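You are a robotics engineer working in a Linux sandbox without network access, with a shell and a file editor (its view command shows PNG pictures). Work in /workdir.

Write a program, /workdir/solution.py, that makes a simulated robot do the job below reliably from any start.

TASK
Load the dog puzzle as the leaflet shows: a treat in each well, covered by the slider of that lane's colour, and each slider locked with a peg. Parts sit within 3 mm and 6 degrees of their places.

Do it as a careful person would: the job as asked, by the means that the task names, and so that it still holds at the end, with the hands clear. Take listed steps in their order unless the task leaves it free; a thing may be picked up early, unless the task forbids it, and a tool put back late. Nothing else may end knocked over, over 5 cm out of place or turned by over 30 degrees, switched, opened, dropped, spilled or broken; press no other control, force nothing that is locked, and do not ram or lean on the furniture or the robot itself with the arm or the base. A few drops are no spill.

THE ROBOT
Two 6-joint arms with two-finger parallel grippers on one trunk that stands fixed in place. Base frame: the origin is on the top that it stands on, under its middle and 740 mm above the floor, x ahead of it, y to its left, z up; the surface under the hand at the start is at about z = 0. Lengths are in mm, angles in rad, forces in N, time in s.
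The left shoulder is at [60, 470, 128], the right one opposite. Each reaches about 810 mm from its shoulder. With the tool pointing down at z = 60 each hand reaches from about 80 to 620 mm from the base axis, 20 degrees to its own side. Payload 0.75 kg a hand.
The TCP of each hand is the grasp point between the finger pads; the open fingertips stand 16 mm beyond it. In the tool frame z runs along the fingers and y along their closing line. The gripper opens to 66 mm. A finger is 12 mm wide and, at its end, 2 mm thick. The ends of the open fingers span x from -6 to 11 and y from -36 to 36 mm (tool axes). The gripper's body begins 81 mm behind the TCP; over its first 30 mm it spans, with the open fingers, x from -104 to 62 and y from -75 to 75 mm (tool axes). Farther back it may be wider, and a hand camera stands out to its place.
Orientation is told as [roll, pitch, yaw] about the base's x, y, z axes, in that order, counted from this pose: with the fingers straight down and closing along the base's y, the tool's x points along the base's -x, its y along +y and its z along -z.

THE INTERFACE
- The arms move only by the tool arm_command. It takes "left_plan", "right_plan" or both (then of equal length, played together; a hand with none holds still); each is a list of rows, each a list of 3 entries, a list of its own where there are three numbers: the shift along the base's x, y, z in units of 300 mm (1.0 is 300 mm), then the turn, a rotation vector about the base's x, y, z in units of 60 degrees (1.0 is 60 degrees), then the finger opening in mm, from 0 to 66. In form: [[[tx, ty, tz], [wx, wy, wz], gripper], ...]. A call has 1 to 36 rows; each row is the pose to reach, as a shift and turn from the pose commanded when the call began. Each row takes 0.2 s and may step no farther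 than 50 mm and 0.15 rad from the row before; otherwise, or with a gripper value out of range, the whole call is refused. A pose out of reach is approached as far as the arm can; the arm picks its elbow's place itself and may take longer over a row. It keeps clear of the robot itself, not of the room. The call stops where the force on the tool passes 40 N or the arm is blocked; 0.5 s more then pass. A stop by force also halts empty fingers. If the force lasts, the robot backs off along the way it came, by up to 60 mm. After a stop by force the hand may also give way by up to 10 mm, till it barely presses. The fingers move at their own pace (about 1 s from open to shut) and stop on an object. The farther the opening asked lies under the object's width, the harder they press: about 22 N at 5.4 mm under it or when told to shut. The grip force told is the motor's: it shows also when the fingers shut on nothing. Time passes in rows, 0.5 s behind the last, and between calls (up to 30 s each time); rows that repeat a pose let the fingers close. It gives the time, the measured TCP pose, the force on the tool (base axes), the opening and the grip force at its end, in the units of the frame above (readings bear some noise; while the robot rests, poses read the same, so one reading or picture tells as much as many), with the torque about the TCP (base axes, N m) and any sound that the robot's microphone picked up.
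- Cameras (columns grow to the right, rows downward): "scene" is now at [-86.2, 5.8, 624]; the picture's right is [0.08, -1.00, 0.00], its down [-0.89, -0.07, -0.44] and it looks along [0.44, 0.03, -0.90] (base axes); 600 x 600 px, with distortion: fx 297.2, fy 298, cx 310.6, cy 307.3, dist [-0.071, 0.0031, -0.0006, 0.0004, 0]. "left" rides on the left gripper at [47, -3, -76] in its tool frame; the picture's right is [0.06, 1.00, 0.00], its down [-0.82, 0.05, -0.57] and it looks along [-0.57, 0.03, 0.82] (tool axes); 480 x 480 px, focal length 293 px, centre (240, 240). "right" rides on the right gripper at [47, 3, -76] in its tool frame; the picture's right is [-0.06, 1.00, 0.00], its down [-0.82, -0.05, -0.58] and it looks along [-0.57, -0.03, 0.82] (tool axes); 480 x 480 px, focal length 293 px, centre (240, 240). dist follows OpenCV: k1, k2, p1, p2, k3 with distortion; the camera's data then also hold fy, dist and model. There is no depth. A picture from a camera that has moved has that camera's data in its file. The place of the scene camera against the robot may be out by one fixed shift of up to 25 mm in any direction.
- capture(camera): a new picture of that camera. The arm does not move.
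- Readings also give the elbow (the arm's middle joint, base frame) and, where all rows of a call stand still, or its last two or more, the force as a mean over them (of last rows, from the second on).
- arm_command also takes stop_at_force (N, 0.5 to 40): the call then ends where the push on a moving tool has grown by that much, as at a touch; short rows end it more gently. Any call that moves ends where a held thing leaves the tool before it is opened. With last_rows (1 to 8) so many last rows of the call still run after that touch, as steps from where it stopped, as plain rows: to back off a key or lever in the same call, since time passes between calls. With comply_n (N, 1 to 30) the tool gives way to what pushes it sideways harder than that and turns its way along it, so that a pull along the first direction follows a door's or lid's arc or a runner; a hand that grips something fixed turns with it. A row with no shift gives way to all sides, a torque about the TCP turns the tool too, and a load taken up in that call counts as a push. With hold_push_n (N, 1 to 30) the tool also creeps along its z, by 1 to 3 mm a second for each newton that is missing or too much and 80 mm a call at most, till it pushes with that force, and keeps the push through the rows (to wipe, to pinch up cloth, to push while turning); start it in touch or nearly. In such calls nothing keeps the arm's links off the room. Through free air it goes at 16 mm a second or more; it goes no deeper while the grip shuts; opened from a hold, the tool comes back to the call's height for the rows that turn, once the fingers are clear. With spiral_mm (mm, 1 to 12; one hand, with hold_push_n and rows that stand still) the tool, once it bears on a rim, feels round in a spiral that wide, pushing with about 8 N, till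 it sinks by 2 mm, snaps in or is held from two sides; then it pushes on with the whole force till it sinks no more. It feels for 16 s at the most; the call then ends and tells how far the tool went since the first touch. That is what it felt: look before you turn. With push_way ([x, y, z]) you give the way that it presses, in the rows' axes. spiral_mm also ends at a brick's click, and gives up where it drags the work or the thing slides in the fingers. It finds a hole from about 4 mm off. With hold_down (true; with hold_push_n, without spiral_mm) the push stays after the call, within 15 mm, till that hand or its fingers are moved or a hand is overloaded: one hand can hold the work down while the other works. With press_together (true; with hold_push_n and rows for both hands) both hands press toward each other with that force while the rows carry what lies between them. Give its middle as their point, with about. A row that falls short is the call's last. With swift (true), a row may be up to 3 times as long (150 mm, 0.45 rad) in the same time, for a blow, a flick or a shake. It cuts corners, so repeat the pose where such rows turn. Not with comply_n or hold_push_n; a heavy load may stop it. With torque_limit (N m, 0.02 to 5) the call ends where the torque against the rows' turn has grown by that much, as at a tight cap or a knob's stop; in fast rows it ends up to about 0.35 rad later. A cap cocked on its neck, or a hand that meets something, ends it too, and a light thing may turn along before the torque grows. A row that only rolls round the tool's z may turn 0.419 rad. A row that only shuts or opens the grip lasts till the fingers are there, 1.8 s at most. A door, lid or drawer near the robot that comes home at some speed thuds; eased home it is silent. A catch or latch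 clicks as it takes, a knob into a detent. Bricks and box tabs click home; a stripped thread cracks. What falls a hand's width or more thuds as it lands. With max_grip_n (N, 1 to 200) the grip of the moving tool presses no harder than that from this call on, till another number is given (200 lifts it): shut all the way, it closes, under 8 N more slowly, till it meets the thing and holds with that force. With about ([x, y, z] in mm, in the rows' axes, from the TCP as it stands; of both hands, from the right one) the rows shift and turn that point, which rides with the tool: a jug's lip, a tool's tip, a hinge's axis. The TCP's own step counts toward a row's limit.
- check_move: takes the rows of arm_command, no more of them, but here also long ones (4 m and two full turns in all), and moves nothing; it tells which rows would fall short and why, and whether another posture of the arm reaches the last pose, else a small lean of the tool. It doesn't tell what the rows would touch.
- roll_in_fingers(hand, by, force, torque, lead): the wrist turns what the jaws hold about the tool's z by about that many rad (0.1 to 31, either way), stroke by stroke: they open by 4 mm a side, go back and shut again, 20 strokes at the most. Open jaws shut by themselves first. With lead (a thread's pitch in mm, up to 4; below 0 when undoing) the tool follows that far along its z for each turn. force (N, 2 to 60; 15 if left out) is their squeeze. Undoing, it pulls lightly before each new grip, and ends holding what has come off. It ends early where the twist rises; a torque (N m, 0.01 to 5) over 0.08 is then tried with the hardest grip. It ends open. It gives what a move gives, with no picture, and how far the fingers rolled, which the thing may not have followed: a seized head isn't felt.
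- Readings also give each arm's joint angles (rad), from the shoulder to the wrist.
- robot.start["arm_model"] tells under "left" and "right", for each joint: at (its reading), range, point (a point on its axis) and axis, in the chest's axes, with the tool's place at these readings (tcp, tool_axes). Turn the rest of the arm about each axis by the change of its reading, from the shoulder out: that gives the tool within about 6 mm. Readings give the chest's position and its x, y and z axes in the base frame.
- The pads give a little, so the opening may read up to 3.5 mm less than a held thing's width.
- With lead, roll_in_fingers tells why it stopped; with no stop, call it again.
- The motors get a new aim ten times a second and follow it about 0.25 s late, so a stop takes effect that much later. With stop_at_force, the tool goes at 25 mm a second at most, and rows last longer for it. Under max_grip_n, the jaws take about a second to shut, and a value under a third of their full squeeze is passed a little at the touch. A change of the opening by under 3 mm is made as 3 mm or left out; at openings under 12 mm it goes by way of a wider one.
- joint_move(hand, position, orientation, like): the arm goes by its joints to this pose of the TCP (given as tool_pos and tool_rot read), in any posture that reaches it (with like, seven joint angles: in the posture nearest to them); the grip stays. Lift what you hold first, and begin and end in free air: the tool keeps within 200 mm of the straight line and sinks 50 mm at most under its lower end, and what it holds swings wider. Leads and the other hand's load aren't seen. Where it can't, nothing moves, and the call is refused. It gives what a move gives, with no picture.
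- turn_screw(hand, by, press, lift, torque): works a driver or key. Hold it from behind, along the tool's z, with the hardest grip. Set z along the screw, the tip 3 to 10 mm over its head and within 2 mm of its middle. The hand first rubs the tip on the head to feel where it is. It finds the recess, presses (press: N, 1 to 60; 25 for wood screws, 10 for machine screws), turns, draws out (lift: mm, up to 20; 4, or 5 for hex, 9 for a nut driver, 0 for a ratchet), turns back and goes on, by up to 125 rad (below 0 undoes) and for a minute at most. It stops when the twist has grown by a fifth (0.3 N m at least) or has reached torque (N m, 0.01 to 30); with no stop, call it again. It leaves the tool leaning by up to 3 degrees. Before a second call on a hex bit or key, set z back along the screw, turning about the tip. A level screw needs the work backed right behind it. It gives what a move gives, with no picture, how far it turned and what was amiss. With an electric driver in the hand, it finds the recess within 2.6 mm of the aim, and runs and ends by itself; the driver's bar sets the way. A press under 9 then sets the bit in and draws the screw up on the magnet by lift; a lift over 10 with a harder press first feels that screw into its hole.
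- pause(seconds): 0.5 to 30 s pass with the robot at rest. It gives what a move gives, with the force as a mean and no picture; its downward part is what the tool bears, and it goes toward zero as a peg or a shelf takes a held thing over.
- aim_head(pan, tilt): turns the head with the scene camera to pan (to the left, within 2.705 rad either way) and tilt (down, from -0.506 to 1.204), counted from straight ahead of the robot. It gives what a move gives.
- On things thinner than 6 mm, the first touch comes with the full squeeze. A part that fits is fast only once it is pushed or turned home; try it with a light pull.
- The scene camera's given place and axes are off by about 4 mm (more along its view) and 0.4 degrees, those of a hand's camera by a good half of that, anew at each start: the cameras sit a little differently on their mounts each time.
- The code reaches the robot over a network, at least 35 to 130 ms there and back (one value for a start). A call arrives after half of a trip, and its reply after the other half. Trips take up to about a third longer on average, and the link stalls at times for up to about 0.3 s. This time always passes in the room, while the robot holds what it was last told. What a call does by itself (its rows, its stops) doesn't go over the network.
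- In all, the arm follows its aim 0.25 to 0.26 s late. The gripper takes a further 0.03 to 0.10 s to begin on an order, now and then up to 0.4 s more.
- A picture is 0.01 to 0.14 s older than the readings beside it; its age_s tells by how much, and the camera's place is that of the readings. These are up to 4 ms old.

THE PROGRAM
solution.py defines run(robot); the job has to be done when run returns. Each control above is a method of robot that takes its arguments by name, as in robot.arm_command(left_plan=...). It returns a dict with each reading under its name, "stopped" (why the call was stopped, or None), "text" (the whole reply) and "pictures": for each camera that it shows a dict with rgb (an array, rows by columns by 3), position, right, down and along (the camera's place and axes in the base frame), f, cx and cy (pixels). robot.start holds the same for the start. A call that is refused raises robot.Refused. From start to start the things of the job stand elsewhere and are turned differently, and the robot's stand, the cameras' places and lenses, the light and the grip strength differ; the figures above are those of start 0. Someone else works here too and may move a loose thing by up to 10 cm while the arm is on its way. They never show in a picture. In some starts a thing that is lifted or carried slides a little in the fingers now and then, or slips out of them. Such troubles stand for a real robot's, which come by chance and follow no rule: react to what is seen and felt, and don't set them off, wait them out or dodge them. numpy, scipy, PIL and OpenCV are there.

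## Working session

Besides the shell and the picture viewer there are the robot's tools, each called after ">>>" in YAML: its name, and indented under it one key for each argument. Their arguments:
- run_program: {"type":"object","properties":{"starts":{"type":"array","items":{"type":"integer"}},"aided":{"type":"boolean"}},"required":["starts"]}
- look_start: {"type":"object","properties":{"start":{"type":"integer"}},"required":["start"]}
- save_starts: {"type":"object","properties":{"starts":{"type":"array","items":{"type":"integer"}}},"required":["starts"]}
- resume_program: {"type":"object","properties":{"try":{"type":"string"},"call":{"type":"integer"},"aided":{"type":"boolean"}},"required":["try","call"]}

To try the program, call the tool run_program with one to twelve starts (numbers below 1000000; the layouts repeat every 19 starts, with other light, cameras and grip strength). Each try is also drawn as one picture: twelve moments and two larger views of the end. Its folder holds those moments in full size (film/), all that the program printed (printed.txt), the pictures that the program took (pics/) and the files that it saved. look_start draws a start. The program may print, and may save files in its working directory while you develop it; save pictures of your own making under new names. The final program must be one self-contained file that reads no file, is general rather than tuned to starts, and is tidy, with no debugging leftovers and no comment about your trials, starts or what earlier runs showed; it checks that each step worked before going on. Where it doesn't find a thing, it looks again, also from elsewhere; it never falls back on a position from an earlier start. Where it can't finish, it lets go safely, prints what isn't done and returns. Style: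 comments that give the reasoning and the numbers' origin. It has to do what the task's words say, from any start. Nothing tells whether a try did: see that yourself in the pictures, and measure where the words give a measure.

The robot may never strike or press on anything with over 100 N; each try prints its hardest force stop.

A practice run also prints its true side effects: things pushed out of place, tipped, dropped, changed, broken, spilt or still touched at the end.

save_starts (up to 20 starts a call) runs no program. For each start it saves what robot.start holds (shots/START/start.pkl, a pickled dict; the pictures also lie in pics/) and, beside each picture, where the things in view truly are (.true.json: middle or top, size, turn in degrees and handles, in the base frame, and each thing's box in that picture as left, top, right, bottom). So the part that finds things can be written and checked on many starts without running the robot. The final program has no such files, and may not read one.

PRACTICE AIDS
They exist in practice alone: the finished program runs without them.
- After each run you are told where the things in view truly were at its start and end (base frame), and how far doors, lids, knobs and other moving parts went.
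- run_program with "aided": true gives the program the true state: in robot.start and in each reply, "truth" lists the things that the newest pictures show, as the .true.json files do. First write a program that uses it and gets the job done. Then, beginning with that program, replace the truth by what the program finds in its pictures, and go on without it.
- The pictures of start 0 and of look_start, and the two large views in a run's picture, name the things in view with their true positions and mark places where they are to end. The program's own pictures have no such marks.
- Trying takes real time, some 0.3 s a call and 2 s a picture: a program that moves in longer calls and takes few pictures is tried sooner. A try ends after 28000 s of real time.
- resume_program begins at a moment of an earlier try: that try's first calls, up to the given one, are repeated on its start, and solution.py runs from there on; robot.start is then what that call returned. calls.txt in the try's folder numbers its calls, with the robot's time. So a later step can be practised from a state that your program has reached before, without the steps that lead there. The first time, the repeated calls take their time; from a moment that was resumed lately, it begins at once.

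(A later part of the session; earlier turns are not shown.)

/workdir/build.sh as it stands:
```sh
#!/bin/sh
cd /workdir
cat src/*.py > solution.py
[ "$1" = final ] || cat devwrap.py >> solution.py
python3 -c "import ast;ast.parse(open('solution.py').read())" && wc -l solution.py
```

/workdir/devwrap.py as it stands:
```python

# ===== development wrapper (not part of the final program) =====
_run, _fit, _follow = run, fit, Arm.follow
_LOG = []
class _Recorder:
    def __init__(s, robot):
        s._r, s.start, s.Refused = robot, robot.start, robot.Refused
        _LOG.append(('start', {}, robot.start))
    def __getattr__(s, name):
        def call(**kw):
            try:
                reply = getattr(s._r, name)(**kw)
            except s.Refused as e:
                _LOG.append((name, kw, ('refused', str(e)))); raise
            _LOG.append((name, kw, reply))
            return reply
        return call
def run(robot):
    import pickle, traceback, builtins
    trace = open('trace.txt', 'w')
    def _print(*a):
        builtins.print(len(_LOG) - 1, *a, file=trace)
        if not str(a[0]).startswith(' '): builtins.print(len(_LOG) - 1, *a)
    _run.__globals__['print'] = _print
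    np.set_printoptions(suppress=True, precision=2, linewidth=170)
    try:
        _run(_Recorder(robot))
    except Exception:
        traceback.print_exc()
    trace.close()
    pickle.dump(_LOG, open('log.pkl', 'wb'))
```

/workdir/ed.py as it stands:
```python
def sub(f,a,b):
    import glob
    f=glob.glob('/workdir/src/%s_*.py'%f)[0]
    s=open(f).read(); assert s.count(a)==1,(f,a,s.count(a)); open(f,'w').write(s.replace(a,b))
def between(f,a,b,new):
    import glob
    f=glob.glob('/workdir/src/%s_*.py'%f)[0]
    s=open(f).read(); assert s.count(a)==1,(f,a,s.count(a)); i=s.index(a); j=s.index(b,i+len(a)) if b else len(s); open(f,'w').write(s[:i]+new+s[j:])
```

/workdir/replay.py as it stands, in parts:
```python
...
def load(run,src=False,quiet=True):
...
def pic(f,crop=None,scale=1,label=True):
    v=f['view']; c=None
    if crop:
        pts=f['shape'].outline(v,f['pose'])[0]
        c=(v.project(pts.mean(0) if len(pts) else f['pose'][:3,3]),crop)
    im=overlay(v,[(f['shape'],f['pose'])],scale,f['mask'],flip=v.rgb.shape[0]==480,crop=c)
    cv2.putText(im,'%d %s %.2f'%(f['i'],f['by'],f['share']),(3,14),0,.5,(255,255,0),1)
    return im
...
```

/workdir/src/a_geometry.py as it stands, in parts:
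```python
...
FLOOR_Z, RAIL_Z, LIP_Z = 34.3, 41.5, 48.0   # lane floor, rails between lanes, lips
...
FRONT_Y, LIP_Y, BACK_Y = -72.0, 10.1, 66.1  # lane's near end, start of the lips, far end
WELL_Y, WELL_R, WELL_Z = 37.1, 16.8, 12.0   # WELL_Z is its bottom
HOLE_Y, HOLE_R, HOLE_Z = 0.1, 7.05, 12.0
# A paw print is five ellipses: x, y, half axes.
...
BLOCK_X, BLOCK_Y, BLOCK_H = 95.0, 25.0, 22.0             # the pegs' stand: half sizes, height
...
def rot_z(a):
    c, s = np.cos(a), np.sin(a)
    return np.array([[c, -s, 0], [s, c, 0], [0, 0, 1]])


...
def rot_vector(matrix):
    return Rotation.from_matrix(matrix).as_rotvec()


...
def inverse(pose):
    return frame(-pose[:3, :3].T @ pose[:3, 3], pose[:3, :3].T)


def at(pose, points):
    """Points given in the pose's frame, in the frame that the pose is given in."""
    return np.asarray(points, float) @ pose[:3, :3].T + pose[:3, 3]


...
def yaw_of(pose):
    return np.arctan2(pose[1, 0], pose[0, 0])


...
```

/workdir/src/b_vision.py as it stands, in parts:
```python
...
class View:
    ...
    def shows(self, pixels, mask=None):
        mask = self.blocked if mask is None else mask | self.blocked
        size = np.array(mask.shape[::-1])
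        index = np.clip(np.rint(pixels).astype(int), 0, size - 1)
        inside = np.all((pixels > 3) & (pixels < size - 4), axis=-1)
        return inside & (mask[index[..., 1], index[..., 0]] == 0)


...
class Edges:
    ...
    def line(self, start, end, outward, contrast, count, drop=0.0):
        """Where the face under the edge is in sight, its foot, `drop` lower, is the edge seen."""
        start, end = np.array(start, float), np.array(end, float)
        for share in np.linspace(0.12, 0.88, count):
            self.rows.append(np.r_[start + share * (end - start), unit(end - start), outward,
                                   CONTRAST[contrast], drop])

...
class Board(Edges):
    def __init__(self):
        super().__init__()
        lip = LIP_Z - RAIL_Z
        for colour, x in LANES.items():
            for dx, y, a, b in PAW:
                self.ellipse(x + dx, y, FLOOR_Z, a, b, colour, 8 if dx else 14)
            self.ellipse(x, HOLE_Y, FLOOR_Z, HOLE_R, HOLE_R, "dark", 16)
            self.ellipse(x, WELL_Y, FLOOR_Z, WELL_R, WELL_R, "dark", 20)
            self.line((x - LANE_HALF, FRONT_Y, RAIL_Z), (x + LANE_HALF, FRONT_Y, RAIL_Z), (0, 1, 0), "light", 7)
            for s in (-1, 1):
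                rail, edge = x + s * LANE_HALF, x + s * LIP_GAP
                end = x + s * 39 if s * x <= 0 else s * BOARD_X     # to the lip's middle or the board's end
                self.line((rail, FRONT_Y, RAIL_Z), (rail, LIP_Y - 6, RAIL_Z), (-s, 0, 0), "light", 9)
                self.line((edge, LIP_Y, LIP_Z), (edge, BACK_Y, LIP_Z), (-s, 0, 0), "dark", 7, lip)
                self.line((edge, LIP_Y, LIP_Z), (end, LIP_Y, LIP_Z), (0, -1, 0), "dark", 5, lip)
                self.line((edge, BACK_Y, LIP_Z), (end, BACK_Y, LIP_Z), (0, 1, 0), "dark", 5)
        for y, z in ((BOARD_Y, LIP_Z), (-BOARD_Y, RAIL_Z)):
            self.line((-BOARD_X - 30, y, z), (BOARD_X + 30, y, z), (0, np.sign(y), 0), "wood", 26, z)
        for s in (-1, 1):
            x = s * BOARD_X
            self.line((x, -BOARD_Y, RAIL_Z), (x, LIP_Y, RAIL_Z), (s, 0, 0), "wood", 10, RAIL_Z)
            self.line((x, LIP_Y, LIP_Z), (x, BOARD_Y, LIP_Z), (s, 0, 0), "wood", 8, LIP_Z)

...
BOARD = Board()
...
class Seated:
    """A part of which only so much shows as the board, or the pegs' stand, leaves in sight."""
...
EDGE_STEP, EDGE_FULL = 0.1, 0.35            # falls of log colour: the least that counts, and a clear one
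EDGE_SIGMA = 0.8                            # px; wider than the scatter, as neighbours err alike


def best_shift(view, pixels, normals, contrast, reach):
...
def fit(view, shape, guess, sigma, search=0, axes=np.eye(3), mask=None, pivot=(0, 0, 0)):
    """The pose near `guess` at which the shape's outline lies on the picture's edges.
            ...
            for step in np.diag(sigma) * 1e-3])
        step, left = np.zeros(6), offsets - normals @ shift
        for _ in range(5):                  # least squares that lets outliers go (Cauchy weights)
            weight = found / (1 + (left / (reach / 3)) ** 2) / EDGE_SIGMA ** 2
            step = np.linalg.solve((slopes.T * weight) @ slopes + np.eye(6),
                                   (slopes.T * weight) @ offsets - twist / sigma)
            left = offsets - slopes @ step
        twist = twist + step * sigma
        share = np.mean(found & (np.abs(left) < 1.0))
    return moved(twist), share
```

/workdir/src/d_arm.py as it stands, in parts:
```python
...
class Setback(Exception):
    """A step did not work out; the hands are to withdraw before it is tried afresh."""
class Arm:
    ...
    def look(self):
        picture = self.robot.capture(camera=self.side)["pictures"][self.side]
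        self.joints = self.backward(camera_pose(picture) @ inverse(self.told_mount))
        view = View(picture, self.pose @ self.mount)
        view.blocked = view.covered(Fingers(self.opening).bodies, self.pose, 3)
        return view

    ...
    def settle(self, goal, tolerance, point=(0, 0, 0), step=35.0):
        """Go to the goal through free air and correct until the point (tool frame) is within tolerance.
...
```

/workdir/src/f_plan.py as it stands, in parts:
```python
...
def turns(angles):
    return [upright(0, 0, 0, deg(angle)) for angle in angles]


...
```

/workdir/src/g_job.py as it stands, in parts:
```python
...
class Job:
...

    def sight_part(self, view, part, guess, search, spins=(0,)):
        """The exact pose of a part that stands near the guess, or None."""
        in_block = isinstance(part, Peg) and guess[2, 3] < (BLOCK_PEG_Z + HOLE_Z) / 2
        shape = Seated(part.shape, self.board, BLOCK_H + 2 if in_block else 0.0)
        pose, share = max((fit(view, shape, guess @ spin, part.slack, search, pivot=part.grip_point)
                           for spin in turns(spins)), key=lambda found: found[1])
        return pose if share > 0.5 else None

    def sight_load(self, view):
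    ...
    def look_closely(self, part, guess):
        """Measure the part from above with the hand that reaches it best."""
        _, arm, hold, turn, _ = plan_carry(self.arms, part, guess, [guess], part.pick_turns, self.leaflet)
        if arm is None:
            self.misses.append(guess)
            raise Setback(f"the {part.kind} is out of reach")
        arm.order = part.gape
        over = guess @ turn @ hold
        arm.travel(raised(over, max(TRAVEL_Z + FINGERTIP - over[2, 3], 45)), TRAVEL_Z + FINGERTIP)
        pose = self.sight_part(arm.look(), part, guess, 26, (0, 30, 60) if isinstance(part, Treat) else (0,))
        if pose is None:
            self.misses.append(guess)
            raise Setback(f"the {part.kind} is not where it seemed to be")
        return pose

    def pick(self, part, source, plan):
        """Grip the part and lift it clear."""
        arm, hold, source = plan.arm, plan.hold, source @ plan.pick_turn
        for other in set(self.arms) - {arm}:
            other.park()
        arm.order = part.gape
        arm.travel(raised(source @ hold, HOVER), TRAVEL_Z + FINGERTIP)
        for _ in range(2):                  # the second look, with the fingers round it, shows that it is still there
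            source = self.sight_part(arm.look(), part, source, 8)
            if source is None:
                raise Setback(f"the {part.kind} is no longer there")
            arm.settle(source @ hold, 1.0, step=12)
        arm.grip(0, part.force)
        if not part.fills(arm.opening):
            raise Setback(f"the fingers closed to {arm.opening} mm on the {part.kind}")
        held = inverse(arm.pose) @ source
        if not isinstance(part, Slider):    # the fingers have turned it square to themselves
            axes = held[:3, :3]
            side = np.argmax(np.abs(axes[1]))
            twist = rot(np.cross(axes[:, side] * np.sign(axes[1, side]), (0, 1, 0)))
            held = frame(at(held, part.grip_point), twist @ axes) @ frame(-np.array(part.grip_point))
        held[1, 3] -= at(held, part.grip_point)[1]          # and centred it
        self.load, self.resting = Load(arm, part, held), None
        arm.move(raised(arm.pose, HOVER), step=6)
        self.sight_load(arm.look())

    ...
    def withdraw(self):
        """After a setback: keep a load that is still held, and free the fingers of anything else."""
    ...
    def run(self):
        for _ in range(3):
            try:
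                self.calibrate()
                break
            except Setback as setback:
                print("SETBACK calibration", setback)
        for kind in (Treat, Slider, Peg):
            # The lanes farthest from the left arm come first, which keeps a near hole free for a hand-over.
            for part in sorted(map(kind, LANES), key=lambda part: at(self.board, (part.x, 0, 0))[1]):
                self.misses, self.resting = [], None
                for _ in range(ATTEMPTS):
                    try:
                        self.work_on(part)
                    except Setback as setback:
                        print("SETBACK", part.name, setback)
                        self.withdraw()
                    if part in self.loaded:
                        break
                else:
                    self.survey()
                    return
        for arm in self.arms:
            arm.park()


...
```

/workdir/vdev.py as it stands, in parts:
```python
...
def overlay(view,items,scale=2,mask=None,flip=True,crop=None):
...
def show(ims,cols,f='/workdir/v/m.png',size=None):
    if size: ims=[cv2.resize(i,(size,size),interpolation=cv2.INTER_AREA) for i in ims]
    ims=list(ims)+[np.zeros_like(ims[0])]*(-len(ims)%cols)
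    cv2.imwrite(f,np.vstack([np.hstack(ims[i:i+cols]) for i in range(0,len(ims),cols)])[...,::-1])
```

```bash
cd /workdir && cat > e1.py <<'E'
from ed import *
sub('a','HOLE_Y, HOLE_R, HOLE_Z = 0.1, 7.05, 12.0','HOLE_Y, HOLE_R, HOLE_Z = 0.1, 7.3, 12.0')
sub('b','''        lip = LIP_Z - RAIL_Z
''','')
sub('b','''                self.line((edge, LIP_Y, LIP_Z), (edge, BACK_Y, LIP_Z), (-s, 0, 0), "dark", 7, lip)
                self.line((edge, LIP_Y, LIP_Z), (end, LIP_Y, LIP_Z), (0, -1, 0), "dark", 5, lip)
''','''                # The gap under a lip is a blur of shadow; a foot inside the board leaves that side out.
                self.line((edge, LIP_Y, LIP_Z), (edge, BACK_Y, LIP_Z), (-s, 0, 0), "dark", 7, LIP_Z)
                self.line((edge, LIP_Y, LIP_Z), (end, LIP_Y, LIP_Z), (0, -1, 0), "dark", 5, 5.5)
''')
sub('b','''        share = np.mean(found & (np.abs(left) < 1.0))
''','''        allowed = np.maximum(SHAPE_ERROR * view.focal[0] / np.linalg.norm(points - view.pose[:3, 3], axis=1), 1.0)
        share = np.mean(found & (np.abs(left) < allowed))
''')
sub('b','''EDGE_SIGMA = 0.8                            # px; wider than the scatter, as neighbours err alike
''','''EDGE_SIGMA = 0.8                            # px; wider than the scatter, as neighbours err alike
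SHAPE_ERROR = 0.5                           # mm that a shape may be off; from afar, one px
''')
sub('g','''        for _ in range(2):                  # the second look, with the fingers round it, shows that it is still there
            source = self.sight_part(arm.look(), part, source, 8)
            if source is None:
                raise Setback(f"the {part.kind} is no longer there")
            arm.settle(source @ hold, 1.0, step=12)
''','''        for shape in (part.shape, part.held_shape):     # the second look is with the fingers round it
            pose, share = self.sight_part(arm.look(), part, shape, source, 8)
            if share < 0.3:
                raise Setback(f"the {part.kind} is no longer there")
            source = pose if share > 0.7 else source
            arm.settle(source @ hold, 1.0, step=12)
''')
sub('g','''    def sight_part(self, view, part, guess, search, spins=(0,)):
        """The exact pose of a part that stands near the guess, or None."""''','''    def sight_part(self, view, part, shape, guess, search, spins=(0,)):
        """The exact pose of a part that stands near the guess, and the share of its outline that shows."""''')
sub('g','''Seated(part.shape, self.board, BLOCK_H + 2 if in_block else 0.0)
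        pose, share = max((fit(view, shape, guess @ spin, part.slack, search, pivot=part.grip_point)
                           for spin in turns(spins)), key=lambda found: found[1])
        return pose if share > 0.5 else None
''','''Seated(shape, self.board, BLOCK_H + 2 if in_block else 0.0)
        return max((fit(view, shape, guess @ spin, part.slack, search, pivot=part.grip_point)
                    for spin in turns(spins)), key=lambda found: found[1])
''')
sub('g','''        pose = self.sight_part(arm.look(), part, guess, 26, (0, 30, 60) if isinstance(part, Treat) else (0,))
        if pose is None:
''','''        pose, share = self.sight_part(arm.look(), part, part.shape, guess, 26, (0, 30, 60) if isinstance(part, Treat) else (0,))
        if share < 0.5:
''')
sub('g','''            if source is None:''','''XX''') if False else None
sub('g','''                        self.withdraw()
''','''                        self.withdraw()
''')
E
python3 e1.py && ./build.sh && python3 -c "
import json;d=json.load(open('shots/0/pics/000_scene.true.json')) if 0 else None
import glob;f=glob.glob('shots/0/**/*scene.true.json',recursive=True)[0];d=json.load(open(f));print(json.dumps(d)[:2500])"
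```

```text
1325 solution.py
{"time_s": 0.0, "things": [{"name": "dog puzzle board", "centre": [226.0, -19.0, 24.0], "size": [250.0, 160.0, 48.0], "yaw": 166.0, "tilt": 0, "foot_top_z": [0.0, 48.0], "box": [283, 245, 386, 367]}, {"name": "liver treat", "centre": [59.0, 287.0, 13.0], "size": [17.0, 17.0, 17.0], "yaw": -76.0, "tilt": 0, "foot_top_z": [4.0, 21.0], "box": [181, 359, 191, 370]}, {"name": "red slider", "centre": [337.0, -312.0, 17.0], "size": [56.0, 56.0, 33.0], "yaw": -132.0, "tilt": 0, "foot_top_z": [0.0, 33.0], "box": [445, 265, 469, 285]}, {"name": "bone peg", "centre": [278.0, 326.0, 41.0], "size": [28.0, 16.0, 72.0], "yaw": -14.0, "tilt": 0, "foot_top_z": [5.0, 77.0], "box": [181, 255, 197, 275]}, {"name": "liver treat", "centre": [88.0, 235.0, 13.0], "size": [17.0, 17.0, 17.0], "yaw": -56.0, "tilt": 0, "foot_top_z": [4.0, 21.0], "box": [208, 348, 219, 359]}, {"name": "yellow slider", "centre": [378.0, -218.0, 17.0], "size": [56.0, 56.0, 33.0], "yaw": 100.0, "tilt": 0, "foot_top_z": [0.0, 33.0], "box": [407, 248, 429, 268]}, {"name": "bone peg", "centre": [263.0, 263.0, 41.0], "size": [28.0, 16.0, 72.0], "yaw": -14.0, "tilt": 0, "foot_top_z": [5.0, 77.0], "box": [207, 263, 221, 283]}, {"name": "liver treat", "centre": [117.0, 182.0, 13.0], "size": [17.0, 17.0, 17.0], "yaw": -36.0, "tilt": 0, "foot_top_z": [4.0, 21.0], "box": [235, 337, 245, 348]}, {"name": "blue slider", "centre": [191.0, -258.0, 17.0], "size": [56.0, 56.0, 33.0], "yaw": -20.0, "tilt": 0, "foot_top_z": [0.0, 33.0], "box": [428, 317, 455, 341]}, {"name": "bone peg", "centre": [248.0, 200.0, 41.0], "size": [28.0, 16.0, 72.0], "yaw": -14.0, "tilt": 0, "foot_top_z": [5.0, 77.0], "box": [233, 270, 245, 290]}, {"name": "peg block", "centre": [263.0, 263.0, 11.0], "size": [190.0, 50.0, 22.0],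 "yaw": -104.0, "tilt": 0, "foot_top_z": [0.0, 22.0], "box": [178, 262, 260, 304]}, {"name": "leaflet", "centre": [541.0, -6.0, 133.0], "size": [420.0, 193.0, 265.0], "yaw": -90.0, "tilt": 0, "foot_top_z": [0.0, 265.0], "box": [252, 94, 448, 238]}, {"name": "treat dish", "centre": [88.0, 235.0, 5.0], "size": [190.0, 75.0, 9.0], "yaw": -61.0, "tilt": 0, "foot_top_z": [0.0, 9.0], "box": [168, 324, 260, 387]}]}
```

>>> run_program:
  starts: [1001,2002,3003,4004,5005,6006,7007,8008,9009,10010,11011,12012]

```text
start 1001: the program ran to its end; ended at 419 s after 377 calls; force stops 0; side effects: none; picture: runs/013_start1001/film.png
truly, at the start (base frame, mm): dog puzzle board middle [235.0, 94.0, 24.0], turned -4.0 degrees; liver treat middle [258.0, 412.0, 13.0], turned -90.0 degrees; red slider middle [517.0, -272.0, 17.0], turned 73.0 degrees; bone peg middle [400.0, 392.0, 41.0], turned -4.0 degrees; liver treat middle [274.0, 354.0, 13.0], turned -70.0 degrees; yellow slider middle [348.0, -53.0, 17.0], turned -100.0 degrees; bone peg middle [396.0, 327.0, 41.0], turned -4.0 degrees; liver treat middle [289.0, 296.0, 13.0], turned -50.0 degrees; blue slider middle [226.0, -102.0, 17.0], turned 142.0 degrees; bone peg middle [392.0, 263.0, 41.0], turned -4.0 degrees; peg block middle [396.0, 327.0, 11.0], turned -94.0 degrees; treat dish middle [274.0, 354.0, 5.0], turned -75.0 degrees; leaflet middle [564.0, 102.0, 133.0], turned -84.0 degrees
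truly, at the end (base frame, mm): dog puzzle board middle [235.0, 94.0, 24.0], turned -4.0 degrees; red slider middle [160.0, 138.0, 51.0], turned -139.0 degrees; bone peg middle [157.0, 100.0, 48.0], turned -4.0 degrees; yellow slider middle [238.0, 132.0, 51.0], turned -122.0 degrees; bone peg middle [235.0, 94.0, 48.0], turned -5.0 degrees; blue slider middle [316.0, 126.0, 51.0], turned 133.0 degrees; bone peg middle [312.0, 88.0, 48.0], turned -4.0 degrees; treat dish middle [274.0, 354.0, 5.0], turned -75.0 degrees; peg block middle [396.0, 327.0, 11.0], turned -94.0 degrees; potted coleus middle [651.0, -469.0, 136.0], turned -90.0 degrees

start 2002: the program ran to its end; ended at 486 s after 413 calls; force stops 0; side effects: none; picture: runs/013_start2002/film.png
truly, at the start (base frame, mm): dog puzzle board middle [300.0, 55.0, 24.0], turned -172.0 degrees; liver treat middle [195.0, 367.0, 13.0], turned -77.0 degrees; red slider middle [416.0, -255.0, 17.0], turned 31.0 degrees; bone peg middle [397.0, 361.0, 41.0], turned -14.0 degrees; liver treat middle [223.0, 314.0, 13.0], turned -57.0 degrees; yellow slider middle [391.0, -111.0, 17.0], turned -116.0 degrees; bone peg middle [381.0, 298.0, 41.0], turned -14.0 degrees; liver treat middle [251.0, 261.0, 13.0], turned -37.0 degrees; blue slider middle [123.0, -107.0, 17.0], turned 45.0 degrees; bone peg middle [366.0, 235.0, 41.0], turned -14.0 degrees; peg block middle [381.0, 298.0, 11.0], turned -104.0 degrees; treat dish middle [223.0, 314.0, 5.0], turned -62.0 degrees; leaflet middle [583.0, 94.0, 133.0], turned -85.0 degrees
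truly, at the end (base frame, mm): dog puzzle board middle [300.0, 55.0, 24.0], turned -172.0 degrees; red slider middle [382.0, 28.0, 51.0], turned 113.0 degrees; bone peg middle [378.0, 66.0, 48.0], turned 8.0 degrees; yellow slider middle [304.0, 17.0, 51.0], turned -51.0 degrees; bone peg middle [223.0, 45.0, 48.0], turned 8.0 degrees; blue slider middle [229.0, 7.0, 51.0], turned 72.0 degrees; bone peg middle [300.0, 55.0, 48.0], turned 7.0 degrees; treat dish middle [223.0, 314.0, 5.0], turned -62.0 degrees; peg block middle [381.0, 298.0, 11.0], turned -104.0 degrees; potted coleus middle [651.0, -469.0, 136.0], turned -90.0 degrees
283 SETBACK peg in the blue lane the peg is no longer there
292 SETBACK peg in the blue lane the peg is no longer there
301 SETBACK peg in the blue lane the peg is no longer there
342 SETBACK peg in the yellow lane the peg is no longer there
351 SETBACK peg in the yellow lane the peg is no longer there

start 3003: the program ran to its end; ended at 305 s after 268 calls; force stops 0; side effects: none; picture: runs/013_start3003/film.png
truly, at the start (base frame, mm): dog puzzle board middle [225.0, -24.0, 24.0], turned -2.0 degrees; liver treat middle [150.0, 236.0, 13.0], turned -76.0 degrees; red slider middle [348.0, -407.0, 17.0], turned -78.0 degrees; bone peg middle [353.0, 244.0, 41.0], turned -14.0 degrees; liver treat middle [178.0, 183.0, 13.0], turned -56.0 degrees; yellow slider middle [310.0, -179.0, 17.0], turned -23.0 degrees; bone peg middle [337.0, 180.0, 41.0], turned -14.0 degrees; liver treat middle [207.0, 131.0, 13.0], turned -36.0 degrees; blue slider middle [306.0, -300.0, 17.0], turned 60.0 degrees; bone peg middle [322.0, 117.0, 41.0], turned -14.0 degrees; peg block middle [337.0, 180.0, 11.0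], turned -104.0 degrees; leaflet middle [594.0, -10.0, 133.0], turned -97.0 degrees; treat dish middle [178.0, 183.0, 5.0], turned -61.0 degrees
truly, at the end (base frame, mm): dog puzzle board middle [225.0, -24.0, 24.0], turned -2.0 degrees; red slider middle [148.0, 17.0, 51.0], turned -101.0 degrees; bone peg middle [353.0, 244.0, 41.0], turned -14.0 degrees; yellow slider middle [225.0, 14.0, 51.0], turned 13.0 degrees; bone peg middle [337.0, 180.0, 41.0], turned -14.0 degrees; blue slider middle [303.0, 11.0, 51.0], turned 102.0 degrees; bone peg middle [322.0, 117.0, 41.0], turned -14.0 degrees; peg block middle [337.0, 180.0, 11.0], turned -104.0 degrees; treat dish middle [178.0, 183.0, 5.0], turned -61.0 degrees; potted coleus middle [650.0, -569.0, 136.0], turned -90.0 degrees
234 SETBACK peg in the blue lane the peg is no longer there
245 SETBACK peg in the blue lane the peg is no longer there
256 SETBACK peg in the blue lane the peg is no longer there
265 SETBACK peg in the blue lane the peg is no longer there

start 4004: the program ran to its end; ended at 409 s after 348 calls; force stops 0; side effects: none; picture: runs/013_start4004/film.png
truly, at the start (base frame, mm): dog puzzle board middle [273.0, 52.0, 24.0], turned -12.0 degrees; liver treat middle [217.0, 407.0, 13.0], turned -83.0 degrees; red slider middle [269.0, -330.0, 17.0], turned -124.0 degrees; bone peg middle [445.0, 422.0, 41.0], turned -25.0 degrees; liver treat middle [239.0, 351.0, 13.0], turned -63.0 degrees; yellow slider middle [408.0, -197.0, 17.0], turned -129.0 degrees; bone peg middle [417.0, 363.0, 41.0], turned -25.0 degrees; liver treat middle [261.0, 295.0, 13.0], turned -43.0 degrees; blue slider middle [190.0, -157.0, 17.0], turned -59.0 degrees; bone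 peg middle [390.0, 304.0, 41.0], turned -25.0 degrees; leaflet middle [600.0, 118.0, 133.0], turned -92.0 degrees; treat dish middle [239.0, 351.0, 5.0], turned -68.0 degrees; peg block middle [417.0, 363.0, 11.0], turned -115.0 degrees
truly, at the end (base frame, mm): dog puzzle board middle [273.0, 52.0, 24.0], turned -12.0 degrees; red slider middle [205.0, 105.0, 51.0], turned -61.0 degrees; bone peg middle [445.0, 422.0, 41.0], turned -25.0 degrees; yellow slider middle [282.0, 90.0, 51.0], turned -93.0 degrees; bone peg middle [417.0, 363.0, 41.0], turned -25.0 degrees; blue slider middle [358.0, 73.0, 51.0], turned -88.0 degrees; bone peg middle [390.0, 304.0, 41.0], turned -25.0 degrees; treat dish middle [239.0, 351.0, 5.0], turned -68.0 degrees; peg block middle [417.0, 363.0, 11.0], turned -115.0 degrees; potted coleus middle [651.0, -469.0, 136.0], turned -90.0 degrees
144 SETBACK slider in the blue lane the slider is no longer there
315 SETBACK peg in the blue lane the peg is no longer there
324 SETBACK peg in the blue lane the peg is no longer there
335 SETBACK peg in the blue lane the peg is no longer there
345 SETBACK peg in the blue lane the peg is no longer there

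start 5005: the program ran to its end; ended at 479 s after 393 calls; force stops 0; side effects: none; picture: runs/013_start5005/film.png
truly, at the start (base frame, mm): dog puzzle board middle [245.0, 58.0, 24.0], turned -100.0 degrees; liver treat middle [296.0, 382.0, 13.0], turned -139.0 degrees; red slider middle [214.0, -304.0, 17.0], turned 85.0 degrees; bone peg middle [457.0, 355.0, 41.0], turned -1.0 degrees; liver treat middle [262.0, 332.0, 13.0], turned -119.0 degrees; yellow slider middle [378.0, -128.0, 17.0], turned 12.0 degrees; bone peg middle [456.0, 290.0, 41.0], turned -1.0 degrees; liver treat middle [228.0, 282.0, 13.0], turned -99.0 degrees; blue slider middle [164.0, -164.0, 17.0], turned -139.0 degrees; bone peg middle [455.0, 225.0, 41.0], turned -1.0 degrees; treat dish middle [262.0, 332.0, 5.0], turned -124.0 degrees; peg block middle [456.0, 290.0, 11.0], turned -91.0 degrees; leaflet middle [632.0, -23.0, 133.0], turned -92.0 degrees
truly, at the end (base frame, mm): dog puzzle board middle [245.0, 58.0, 24.0], turned -100.0 degrees; red slider middle [296.0, 129.0, 51.0], turned 133.0 degrees; bone peg middle [231.0, -19.0, 48.0], turned -100.0 degrees; yellow slider middle [282.0, 50.0, 51.0], turned 16.0 degrees; bone peg middle [244.0, 58.0, 48.0], turned -100.0 degrees; blue slider middle [268.0, -26.0, 51.0], turned -168.0 degrees; bone peg middle [259.0, 135.0, 48.0], turned -100.0 degrees; treat dish middle [262.0, 332.0, 5.0], turned -124.0 degrees; peg block middle [454.0, 291.0, 11.0], turned -92.0 degrees; potted coleus middle [650.0, -469.0, 136.0], turned -90.0 degrees
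318 SETBACK peg in the yellow lane the peg is no longer there

start 6006: the program ran to its end; ended at 415 s after 368 calls; force stops 0; side effects: none; picture: runs/013_start6006/film.png
truly, at the start (base frame, mm): dog puzzle board middle [330.0, 101.0, 24.0], turned 77.0 degrees; liver treat middle [241.0, 477.0, 13.0], turned -99.0 degrees; red slider middle [315.0, -308.0, 17.0], turned 40.0 degrees; bone peg middle [371.0, 440.0, 41.0], turned 5.0 degrees; liver treat middle [247.0, 417.0, 13.0], turned -79.0 degrees; yellow slider middle [344.0, -186.0, 17.0], turned 49.0 degrees; bone peg middle [377.0, 375.0, 41.0], turned 5.0 degrees; liver treat middle [253.0, 358.0, 13.0], turned -59.0 degrees; blue slider middle [171.0, -75.0, 17.0], turned -84.0 degrees; bone peg middle [383.0, 310.0, 41.0], turned 5.0 degrees; peg block middle [377.0, 375.0, 11.0], turned -85.0 degrees; leaflet middle [582.0, 209.0, 133.0], turned -86.0 degrees; treat dish middle [247.0, 417.0, 5.0], turned -84.0 degrees
truly, at the end (base frame, mm): dog puzzle board middle [330.0, 101.0, 24.0], turned 77.0 degrees; red slider middle [275.0, 34.0, 51.0], turned 47.0 degrees; bone peg middle [312.0, 25.0, 48.0], turned -103.0 degrees; yellow slider middle [292.0, 108.0, 51.0], turned 158.0 degrees; bone peg middle [348.0, 176.0, 48.0], turned -103.0 degrees; blue slider middle [310.0, 184.0, 51.0], turned -35.0 degrees; bone peg middle [330.0, 101.0, 48.0], turned -103.0 degrees; treat dish middle [247.0, 417.0, 5.0], turned -84.0 degrees; peg block middle [376.0, 375.0, 11.0], turned -85.0 degrees; potted coleus middle [650.0, -419.0, 136.0], turned -90.0 degrees; leaflet middle [582.0, 209.0, 133.0], turned -86.0 degrees
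126 SETBACK slider in the red lane the slider is no longer there

start 7007: the program ran to its end; ended at 408 s after 339 calls; force stops 0; side effects: none; picture: runs/013_start7007/film.png
truly, at the start (base frame, mm): dog puzzle board middle [235.0, -17.0, 24.0], turned -134.0 degrees; liver treat middle [81.0, 313.0, 13.0], turned -76.0 degrees; red slider middle [370.0, -440.0, 17.0], turned 139.0 degrees; bone peg middle [375.0, 366.0, 41.0], turned -20.0 degrees; liver treat middle [110.0, 260.0, 13.0], turned -56.0 degrees; yellow slider middle [457.0, -194.0, 17.0], turned -175.0 degrees; bone peg middle [353.0, 305.0, 41.0], turned -20.0 degrees; liver treat middle [139.0, 208.0, 13.0], turned -36.0 degrees; blue slider middle [263.0, -253.0, 17.0], turned -20.0 degrees; bone peg middle [330.0, 244.0, 41.0], turned -20.0 degrees; leaflet middle [562.0, 81.0, 133.0], turned -84.0 degrees; peg block middle [353.0, 305.0, 11.0], turned -110.0 degrees; treat dish middle [110.0, 260.0, 5.0], turned -61.0 degrees; potted coleus middle [600.0, -519.0, 136.0], turned -90.0 degrees
truly, at the end (base frame, mm): dog puzzle board middle [235.0, -17.0, 24.0], turned -134.0 degrees; red slider middle [317.0, 13.0, 51.0], turned -142.0 degrees; bone peg middle [234.0, -17.0, 48.0], turned -135.0 degrees; yellow slider middle [262.0, -43.0, 51.0], turned -94.0 degrees; bone peg middle [180.0, -72.0, 48.0], turned -134.0 degrees; blue slider middle [208.0, -98.0, 51.0], turned 60.0 degrees; bone peg middle [289.0, 39.0, 48.0], turned -134.0 degrees; peg block middle [352.0, 305.0, 11.0], turned -110.0 degrees; potted coleus middle [600.0, -519.0, 136.0], turned -90.0 degrees; treat dish middle [110.0, 260.0, 5.0], turned -61.0 degrees

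start 8008: the program ran to its end; ended at 407 s after 360 calls; force stops 0; side effects: none; picture: runs/013_start8008/film.png
truly, at the start (base frame, mm): dog puzzle board middle [218.0, 27.0, 24.0], turned -29.0 degrees; liver treat middle [276.0, 428.0, 13.0], turned -102.0 degrees; red slider middle [408.0, -326.0, 17.0], turned -149.0 degrees; bone peg middle [420.0, 406.0, 41.0], turned -20.0 degrees; liver treat middle [278.0, 368.0, 13.0], turned -82.0 degrees; yellow slider middle [417.0, -228.0, 17.0], turned 131.0 degrees; bone peg middle [397.0, 345.0, 41.0], turned -20.0 degrees; liver treat middle [281.0, 308.0, 13.0], turned -62.0 degrees; blue slider middle [183.0, -210.0, 17.0], turned -66.0 degrees; bone peg middle [374.0, 284.0, 41.0], turned -20.0 degrees; leaflet middle [596.0, 92.0, 133.0], turned -91.0 degrees; peg block middle [397.0, 345.0, 11.0], turned -110.0 degrees; treat dish middle [278.0, 368.0, 5.0], turned -87.0 degrees
truly, at the end (base frame, mm): dog puzzle board middle [218.0, 27.0, 24.0], turned -29.0 degrees; red slider middle [169.0, 98.0, 51.0], turned -107.0 degrees; bone peg middle [420.0, 406.0, 41.0], turned -20.0 degrees; yellow slider middle [237.0, 60.0, 51.0], turned 174.0 degrees; bone peg middle [218.0, 27.0, 48.0], turned -28.0 degrees; blue slider middle [306.0, 23.0, 51.0], turned -51.0 degrees; bone peg middle [287.0, -10.0, 48.0], turned -29.0 degrees; treat dish middle [278.0, 368.0, 5.0], turned -87.0 degrees; peg block middle [397.0, 345.0, 11.0], turned -110.0 degrees; potted coleus middle [650.0, -469.0, 136.0], turned -90.0 degrees
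330 SETBACK peg in the red lane the peg is no longer there
339 SETBACK peg in the red lane the peg is no longer there
348 SETBACK peg in the red lane the peg is no longer there
357 SETBACK peg in the red lane the peg is no longer there

start 9009: the program ran to its end; ended at 341 s after 285 calls; force stops 0; side effects: none; picture: runs/013_start9009/film.png
truly, at the start (base frame, mm): dog puzzle board middle [271.0, 53.0, 24.0], turned 32.0 degrees; liver treat middle [270.0, 385.0, 13.0], turned -132.0 degrees; red slider middle [594.0, -257.0, 17.0], turned 128.0 degrees; bone peg middle [368.0, 379.0, 41.0], turned 2.0 degrees; liver treat middle [243.0, 332.0, 13.0], turned -112.0 degrees; yellow slider middle [482.0, -159.0, 17.0], turned 102.0 degrees; bone peg middle [370.0, 314.0, 41.0], turned 2.0 degrees; liver treat middle [216.0, 278.0, 13.0], turned -92.0 degrees; blue slider middle [238.0, -215.0, 17.0], turned -41.0 degrees; bone peg middle [372.0, 249.0, 41.0], turned 2.0 degrees; peg block middle [370.0, 314.0, 11.0], turned -88.0 degrees; treat dish middle [243.0, 332.0, 5.0], turned -117.0 degrees; leaflet middle [610.0, 131.0, 133.0], turned -88.0 degrees
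truly, at the end (base frame, mm): dog puzzle board middle [271.0, 53.0, 24.0], turned 32.0 degrees; red slider middle [184.0, 44.0, 51.0], turned -156.0 degrees; bone peg middle [368.0, 379.0, 41.0], turned 2.0 degrees; yellow slider middle [250.0, 85.0, 51.0], turned -175.0 degrees; bone peg middle [370.0, 314.0, 41.0], turned 2.0 degrees; blue slider middle [318.0, 127.0, 51.0], turned 32.0 degrees; bone peg middle [372.0, 249.0, 41.0], turned 2.0 degrees; treat dish middle [243.0, 332.0, 5.0], turned -117.0 degrees; peg block middle [370.0, 314.0, 11.0], turned -88.0 degrees; potted coleus middle [650.0, -469.0, 136.0], turned -90.0 degrees
254 SETBACK peg in the red lane the peg is no longer there
263 SETBACK peg in the red lane the peg is no longer there
273 SETBACK peg in the red lane the peg is no longer there
282 SETBACK peg in the red lane the peg is no longer there

start 10010: the program ran to its end; ended at 511 s after 464 calls; force stops 0; side effects: puzzle slider is still touched; picture: runs/013_start10010/film.png
truly, at the start (base frame, mm): dog puzzle board middle [264.0, -1.0, 24.0], turned 149.0 degrees; liver treat middle [179.0, 338.0, 13.0], turned -88.0 degrees; red slider middle [405.0, -342.0, 17.0], turned -145.0 degrees; bone peg middle [394.0, 416.0, 41.0], turned -35.0 degrees; liver treat middle [196.0, 280.0, 13.0], turned -68.0 degrees; yellow slider middle [468.0, -153.0, 17.0], turned 170.0 degrees; bone peg middle [356.0, 362.0, 41.0], turned -35.0 degrees; liver treat middle [214.0, 223.0, 13.0], turned -48.0 degrees; blue slider middle [315.0, -237.0, 17.0], turned -113.0 degrees; bone peg middle [319.0, 309.0, 41.0], turned -35.0 degrees; leaflet middle [594.0, 125.0, 133.0], turned -98.0 degrees; treat dish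 middle [196.0, 280.0, 5.0], turned -73.0 degrees; peg block middle [356.0, 362.0, 11.0], turned -125.0 degrees
truly, at the end (base frame, mm): dog puzzle board middle [264.0, -1.0, 24.0], turned 149.0 degrees; red slider middle [311.0, -75.0, 51.0], turned -106.0 degrees; bone peg middle [394.0, 416.0, 41.0], turned -35.0 degrees; liver treat middle [243.0, -32.0, 21.0], turned -33.0 degrees; yellow slider middle [278.0, -466.0, 234.0], turned 132.0 degrees; bone peg middle [356.0, 362.0, 41.0], turned -35.0 degrees; liver treat middle [177.0, 9.0, 21.0], turned -33.0 degrees; blue slider middle [315.0, -237.0, 17.0], turned -113.0 degrees; bone peg middle [319.0, 309.0, 41.0], turned -35.0 degrees; peg block middle [356.0, 362.0, 11.0], turned -125.0 degrees; treat dish middle [196.0, 280.0, 5.0], turned -73.0 degrees; potted coleus middle [650.0, -469.0, 136.0], turned -90.0 degrees
284 SETBACK slider in the yellow lane the slider would not go in
338 SETBACK slider in the yellow lane the slider would not go in
398 SETBACK slider in the yellow lane the slider would not go in
459 SETBACK slider in the yellow lane the slider would not go in

start 11011: the program ran to its end; ended at 432 s after 385 calls; force stops 0; side effects: none; picture: runs/013_start11011/film.png
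truly, at the start (base frame, mm): dog puzzle board middle [273.0, -3.0, 24.0], turned -164.0 degrees; liver treat middle [196.0, 348.0, 13.0], turned -114.0 degrees; red slider middle [465.0, -384.0, 17.0], turned 84.0 degrees; bone peg middle [403.0, 346.0, 41.0], turned 0.0 degrees; liver treat middle [186.0, 289.0, 13.0], turned -94.0 degrees; yellow slider middle [332.0, -166.0, 17.0], turned 168.0 degrees; bone peg middle [403.0, 281.0, 41.0], turned 0.0 degrees; liver treat middle [177.0, 230.0, 13.0], turned -74.0 degrees; blue slider middle [157.0, -308.0, 17.0], turned -28.0 degrees; bone peg middle [402.0, 216.0, 41.0], turned 0.0 degrees; leaflet middle [547.0, 7.0, 133.0], turned -92.0 degrees; peg block middle [403.0, 281.0, 11.0], turned -90.0 degrees; treat dish middle [186.0, 289.0, 5.0], turned -99.0 degrees
truly, at the end (base frame, mm): dog puzzle board middle [273.0, -3.0, 24.0], turned -164.0 degrees; red slider middle [359.0, -18.0, 51.0], turned 165.0 degrees; bone peg middle [401.0, 348.0, 41.0], turned -1.0 degrees; yellow slider middle [284.0, -39.0, 51.0], turned -140.0 degrees; bone peg middle [198.0, -23.0, 48.0], turned -165.0 degrees; blue slider middle [209.0, -60.0, 51.0], turned 9.0 degrees; bone peg middle [273.0, -3.0, 48.0], turned 16.0 degrees; treat dish middle [186.0, 289.0, 5.0], turned -99.0 degrees; peg block middle [400.0, 283.0, 11.0], turned -91.0 degrees; potted coleus middle [650.0, -519.0, 136.0], turned -90.0 degrees
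351 SETBACK peg in the red lane the peg is no longer there
361 SETBACK peg in the red lane the peg is no longer there
371 SETBACK peg in the red lane the peg is no longer there
382 SETBACK peg in the red lane the peg is no longer there

start 12012: the program ran to its end; ended at 517 s after 414 calls; force stops 0; side effects: none; picture: runs/013_start12012/film.png
truly, at the start (base frame, mm): dog puzzle board middle [241.0, 104.0, 24.0], turned -140.0 degrees; liver treat middle [276.0, 464.0, 13.0], turned -100.0 degrees; red slider middle [438.0, -288.0, 17.0], turned -54.0 degrees; bone peg middle [425.0, 461.0, 41.0], turned 11.0 degrees; liver treat middle [281.0, 404.0, 13.0], turned -80.0 degrees; yellow slider middle [406.0, -93.0, 17.0], turned -19.0 degrees; bone peg middle [437.0, 397.0, 41.0], turned 11.0 degrees; liver treat middle [286.0, 344.0, 13.0], turned -60.0 degrees; blue slider middle [231.0, -128.0, 17.0], turned 109.0 degrees; bone peg middle [450.0, 333.0, 41.0], turned 11.0 degrees; treat dish middle [281.0, 404.0, 5.0], turned -85.0 degrees; peg block middle [437.0, 397.0, 11.0], turned -79.0 degrees; leaflet middle [610.0, 50.0, 133.0], turned -94.0 degrees
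truly, at the end (base frame, mm): dog puzzle board middle [241.0, 104.0, 24.0], turned -140.0 degrees; red slider middle [326.0, 125.0, 51.0], turned 35.0 degrees; bone peg middle [181.0, 54.0, 48.0], turned -140.0 degrees; yellow slider middle [266.0, 75.0, 51.0], turned 49.0 degrees; bone peg middle [240.0, 104.0, 48.0], turned -141.0 degrees; blue slider middle [206.0, 25.0, 51.0], turned 172.0 degrees; bone peg middle [301.0, 153.0, 48.0], turned -140.0 degrees; treat dish middle [281.0, 404.0, 5.0], turned -85.0 degrees; peg block middle [435.0, 398.0, 11.0], turned -79.0 degrees; potted coleus middle [650.0, -419.0, 136.0], turned -90.0 degrees
344 SETBACK peg in the yellow lane the peg is no longer there
```

```bash
cd /workdir && python3 - <<'E'
from replay import *
ims=[]
for run,a,b in (('013_start3003/',230,234),('013_start9009/',250,254),('013_start11011/',347,351),('013_start2002/',279,283)):
    D=load(run)
    F=[f for f in D['fits'] if a<=f['i']<=b and f['by']=='sight_part']
    print([(f['i'],round(f['share'],2)) for f in F])
    ims+=[pic(f,110,2) for f in F[-2:]]
show(ims,4,size=330)
E
grep -n "lower slider\|held slider\|SETBACK\|cost" runs/013_start10010/trace.txt | sed -n 1,60p | cut -c1-150
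```

```text
[(231, np.float64(0.98)), (234, 0.0)]
[(250, np.float64(1.0)), (252, np.float64(1.0)), (254, 0.0)]
[(348, np.float64(0.91)), (351, 0.0)]
[(279, np.float64(0.98)), (281, np.float64(0.98)), (283, 0.0)]
3:33  treat in the red lane left cost 0.7 [179.29 338.92   3.89] rest [135. -66.   0.]
5:60  treat in the red lane right cost 0.8 [131.89 -65.82  -0.11] rest None
13:98  treat in the yellow lane left cost 0.1 [197.24 281.44   4.05] rest None
21:141  treat in the blue lane left cost 0.2 [215.25 224.35   4.02] rest None
29:172  slider in the red lane right cost 0.3 [ 405.85 -344.34   -0.47] rest None
30:181    held slider 1.00 1.00 [ 0.31 -0.31 -0.11] [-0.7   0.31 -0.  ]
31:186    held slider 0.91 0.91 [ 0.62 -0.06  0.38] [-0.4  -0.52  0.  ]
32:189    held slider 0.85 0.85 [0.46 0.5  0.31] [ 0.93 -0.1  -0.  ]
33:198    lower slider short 0.6 tip [-0.41 -0.43  5.87]
34:199    lower slider short 2.0 tip [ 0.17 -0.91  0.96]
37:211  slider in the yellow lane right cost 0.2 [ 468.75 -154.67   -0.67] rest None
38:222    held slider 0.99 0.99 [ 1.32  0.07 -0.46] [ 0.09 -1.27 -0.  ]
39:226    held slider 0.99 0.99 [ 1.19 -0.13 -0.33] [-0.38 -0.9  -0.  ]
40:230    held slider 0.97 0.97 [ 1.16 -0.29 -0.17] [-0.82 -0.86 -0.  ]
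41:238    lower slider short 3.3 tip [0.39 0.05 8.37]
42:239    lower slider short 7.1 tip [ 0.63 -1.65  6.14]
43:243    held slider 0.93 0.93 [ 0.17 -0.01 -0.25] [-0.75 -1.02 -0.  ]
44:246    held slider 0.98 0.96 [ 0.25  0.63 -0.29] [ 0.87 -1.15  0.  ]
45:250    lower slider short 0.4 tip [ 0.37 -1.18  5.64]
46:251    lower slider short 5.5 tip [ 0.69 -2.46  4.51]
47:255    held slider 0.89 0.89 [-1.29  0.11 -0.18] [-0.5   0.53  0.  ]
48:261    held slider 0.81 0.79 [-1.19 -0.25 -0.38] [-1.13  0.27  0.  ]
49:268    lower slider short -0.2 tip [-1.23 -0.06  4.9 ]
50:269    lower slider short 5.1 tip [ 0.33 -1.67  4.07]
51:273    held slider 0.91 0.93 [-1.   -0.4  -0.46] [-1.33  0.49  0.  ]
52:276    held slider 0.93 0.91 [-0.42  0.12 -0.63] [-0.05 -0.83  0.  ]
53:283    lower slider short 0.3 tip [-0.52  1.19  5.44]
54:284    lower slider short 5.9 tip [ 0.31 -0.61  4.92]
55:284 SETBACK slider in the yellow lane the slider would not go in
56:293    held slider 0.90 0.91 [-1.03  0.04 -0.29] [-0.39  0.11 -0.  ]
57:296    held slider 0.88 0.89 [-0.9  -0.19 -0.61] [-0.7  -0.14  0.  ]
58:303    lower slider short 1.3 tip [ 0.03 -0.28  6.55]
59:304    lower slider short 5.8 tip [ 0.87 -1.46  4.84]
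60:308    held slider 0.91 0.90 [-1.45 -0.37 -0.33] [-1.28  1.14 -0.  ]
61:311    held slider 0.84 0.80 [-1.37 -0.31 -0.1 ] [-1.01  0.79 -0.  ]
62:315    lower slider short -0.8 tip [-0.05  0.1   4.27]
63:316    lower slider short 5.3 tip [ 1.2  -1.35  4.36]
64:320    held slider 0.90 0.90 [-1.29 -0.3  -0.35] [-1.08  0.97 -0.  ]
65:322    held slider 0.89 0.87 [-0.82 -0.13 -0.52] [-0.51 -0.17 -0.  ]
66:327    lower slider short 0.4 tip [-0.43 -0.52  5.45]
67:328    lower slider short 4.6 tip [-0.35 -1.24  3.65]
68:332    held slider 0.91 0.96 [-0.92 -0.02 -0.37] [-0.4  0.1 -0. ]
69:334    held slider 0.91 0.93 [-0.59 -0.21 -0.62] [-0.66 -0.56  0.  ]
70:337    lower slider short 1.4 tip [1.32 0.78 6.57]
71:338    lower slider short 5.6 tip [ 1.51 -0.89  4.56]
72:338 SETBACK slider in the yellow lane the slider would not go in
73:347    held slider 0.85 0.86 [-1.8  -0.83 -0.45] [-2.38  1.57 -0.  ]
74:352    held slider 0.88 0.91 [-1.42 -0.   -0.65] [-0.34  0.79  0.  ]
75:361    lower slider short 0.3 tip [0.24 0.03 5.4 ]
76:362    lower slider short 6.4 tip [ 1.62 -1.45  5.37]
77:366    held slider 0.86 0.86 [-1.8  -0.59 -0.39] [-1.71  1.55 -0.  ]
78:368    held slider 0.84 0.84 [-1.41  0.06 -0.8 ] [-0.13  0.76  0.  ]
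79:371    lower slider short 1.2 tip [0.87 0.32 6.26]
80:372    lower slider short 6.3 tip [ 1.05 -0.37  5.27]
81:376    held slider 0.87 0.87 [-1.65 -0.23 -0.52] [-0.82  1.15 -0.  ]
82:378    held slider 0.81 0.82 [-1.25 -0.27 -0.7 ] [-0.86  0.31  0.  ]
83:385    lower slider short 0.4 tip [-1.18  0.14  5.67]
84:386    lower slider short 6.3 tip [ 0.26 -1.9   5.35]
85:390    held slider 0.89 0.90 [-1.44 -0.15 -0.5 ] [-0.7   1.03 -0.  ]
86:393    held slider 0.84 0.85 [-1.1  -0.3  -0.57] [-0.89  0.24  0.  ]
```

View /workdir/v/m.png

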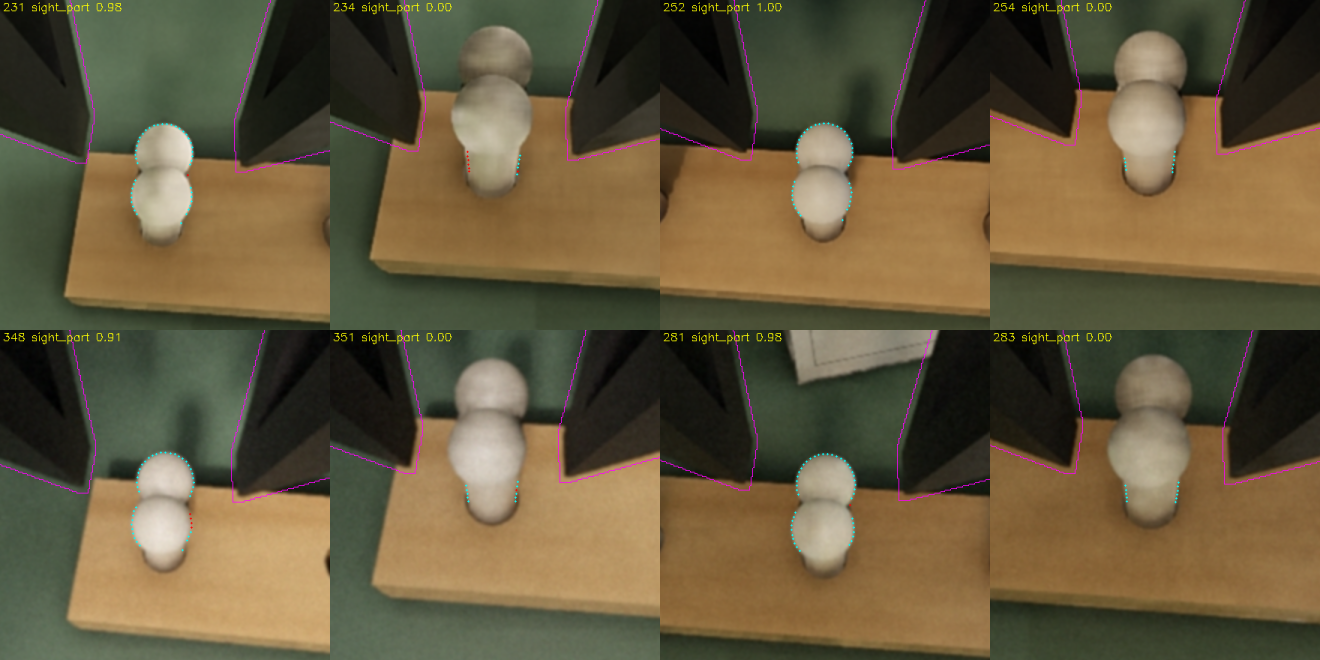

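```bash
cd /workdir && python3 - <<'E'
from replay import *
from vdev import *
D=load('013_start10010/')
F=[f for f in D['fits'] if f['i'] in (189,230,246,296,322)]
ims=[]
for i in (189,230,246,322):
    b=[f for f in F if f['i']==i and f['by']=='sight_board'][0]; s=[f for f in F if f['i']==i and f['by']=='sight_load'][0]
    print(i,b['share'],s['share'],'board z,tilt',b['pose'][2,3],np.degrees(rot_vector(b['pose'][:3,:3]@rot_z(-yaw_of(b['pose'])))),'slider in board',(inverse(b['pose'])@s['pose'])[:3,3],(inverse(b['pose'])@s['pose'])[:3,2]*57.3,'eye',at(inverse(b['pose']),b['view'].pose[:3,3]))
    ims.append(overlay(b['view'],[(BOARD,b['pose']),(s['shape'],s['pose'])],2,b['mask'])[280:,100:860])
show([cv2.resize(i,None,fx=.85,fy=.85,interpolation=cv2.INTER_AREA) for i in ims],2)
for a in D['job'].arms: print(a.side,(a.mount-a.told_mount)[:3,3],a.zero_errors*57.3)
E
head -4 runs/013_start10010/trace.txt
```

```text
189 0.8604651162790697 0.8539325842696629 board z,tilt -0.8358014599242801 [-0.21  0.05 -0.  ] slider in board [-77.74 -26.89  44.8 ] [ 0.08 -1.41 57.28] eye [-38.65  -7.1  150.89]
230 0.9252336448598131 0.9662921348314607 board z,tilt -0.37325768429030304 [-0.1   0.22  0.  ] slider in board [  3.03 -27.77  45.8 ] [-0.14 -0.59 57.3 ] eye [-34.24  -4.09 148.02]
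246 0.9292035398230089 0.9772727272727273 board z,tilt -0.6447422982515565 [-0.12  0.23  0.  ] slider in board [  2.29 -28.26  48.42] [ 0.63  1.38 57.28] eye [-35.67  -3.59 150.51]
322 0.9090909090909091 0.8876404494382022 board z,tilt -0.3712416585614158 [-0.1   0.25  0.  ] slider in board [  2.41 -28.61  46.1 ] [-0.51  1.14 57.29] eye [-38.43  -1.13 146.41]
left [ 3.3  -0.79 -5.99] [-1.32  0.21 -0.31  4.3   0.11  1.96]
right [-0.76 -1.61 -3.49] [ 0.06  0.63 -0.48 -1.57  0.84  1.84]
18  calibration left misfit 0.19
29  calibration right misfit 0.30
33  treat in the red lane left cost 0.7 [179.29 338.92   3.89] rest [135. -66.   0.]
45    held treat 1.00 1.00 [0.23 0.02 0.5 ] [-0.   -0.18 -0.  ]
```

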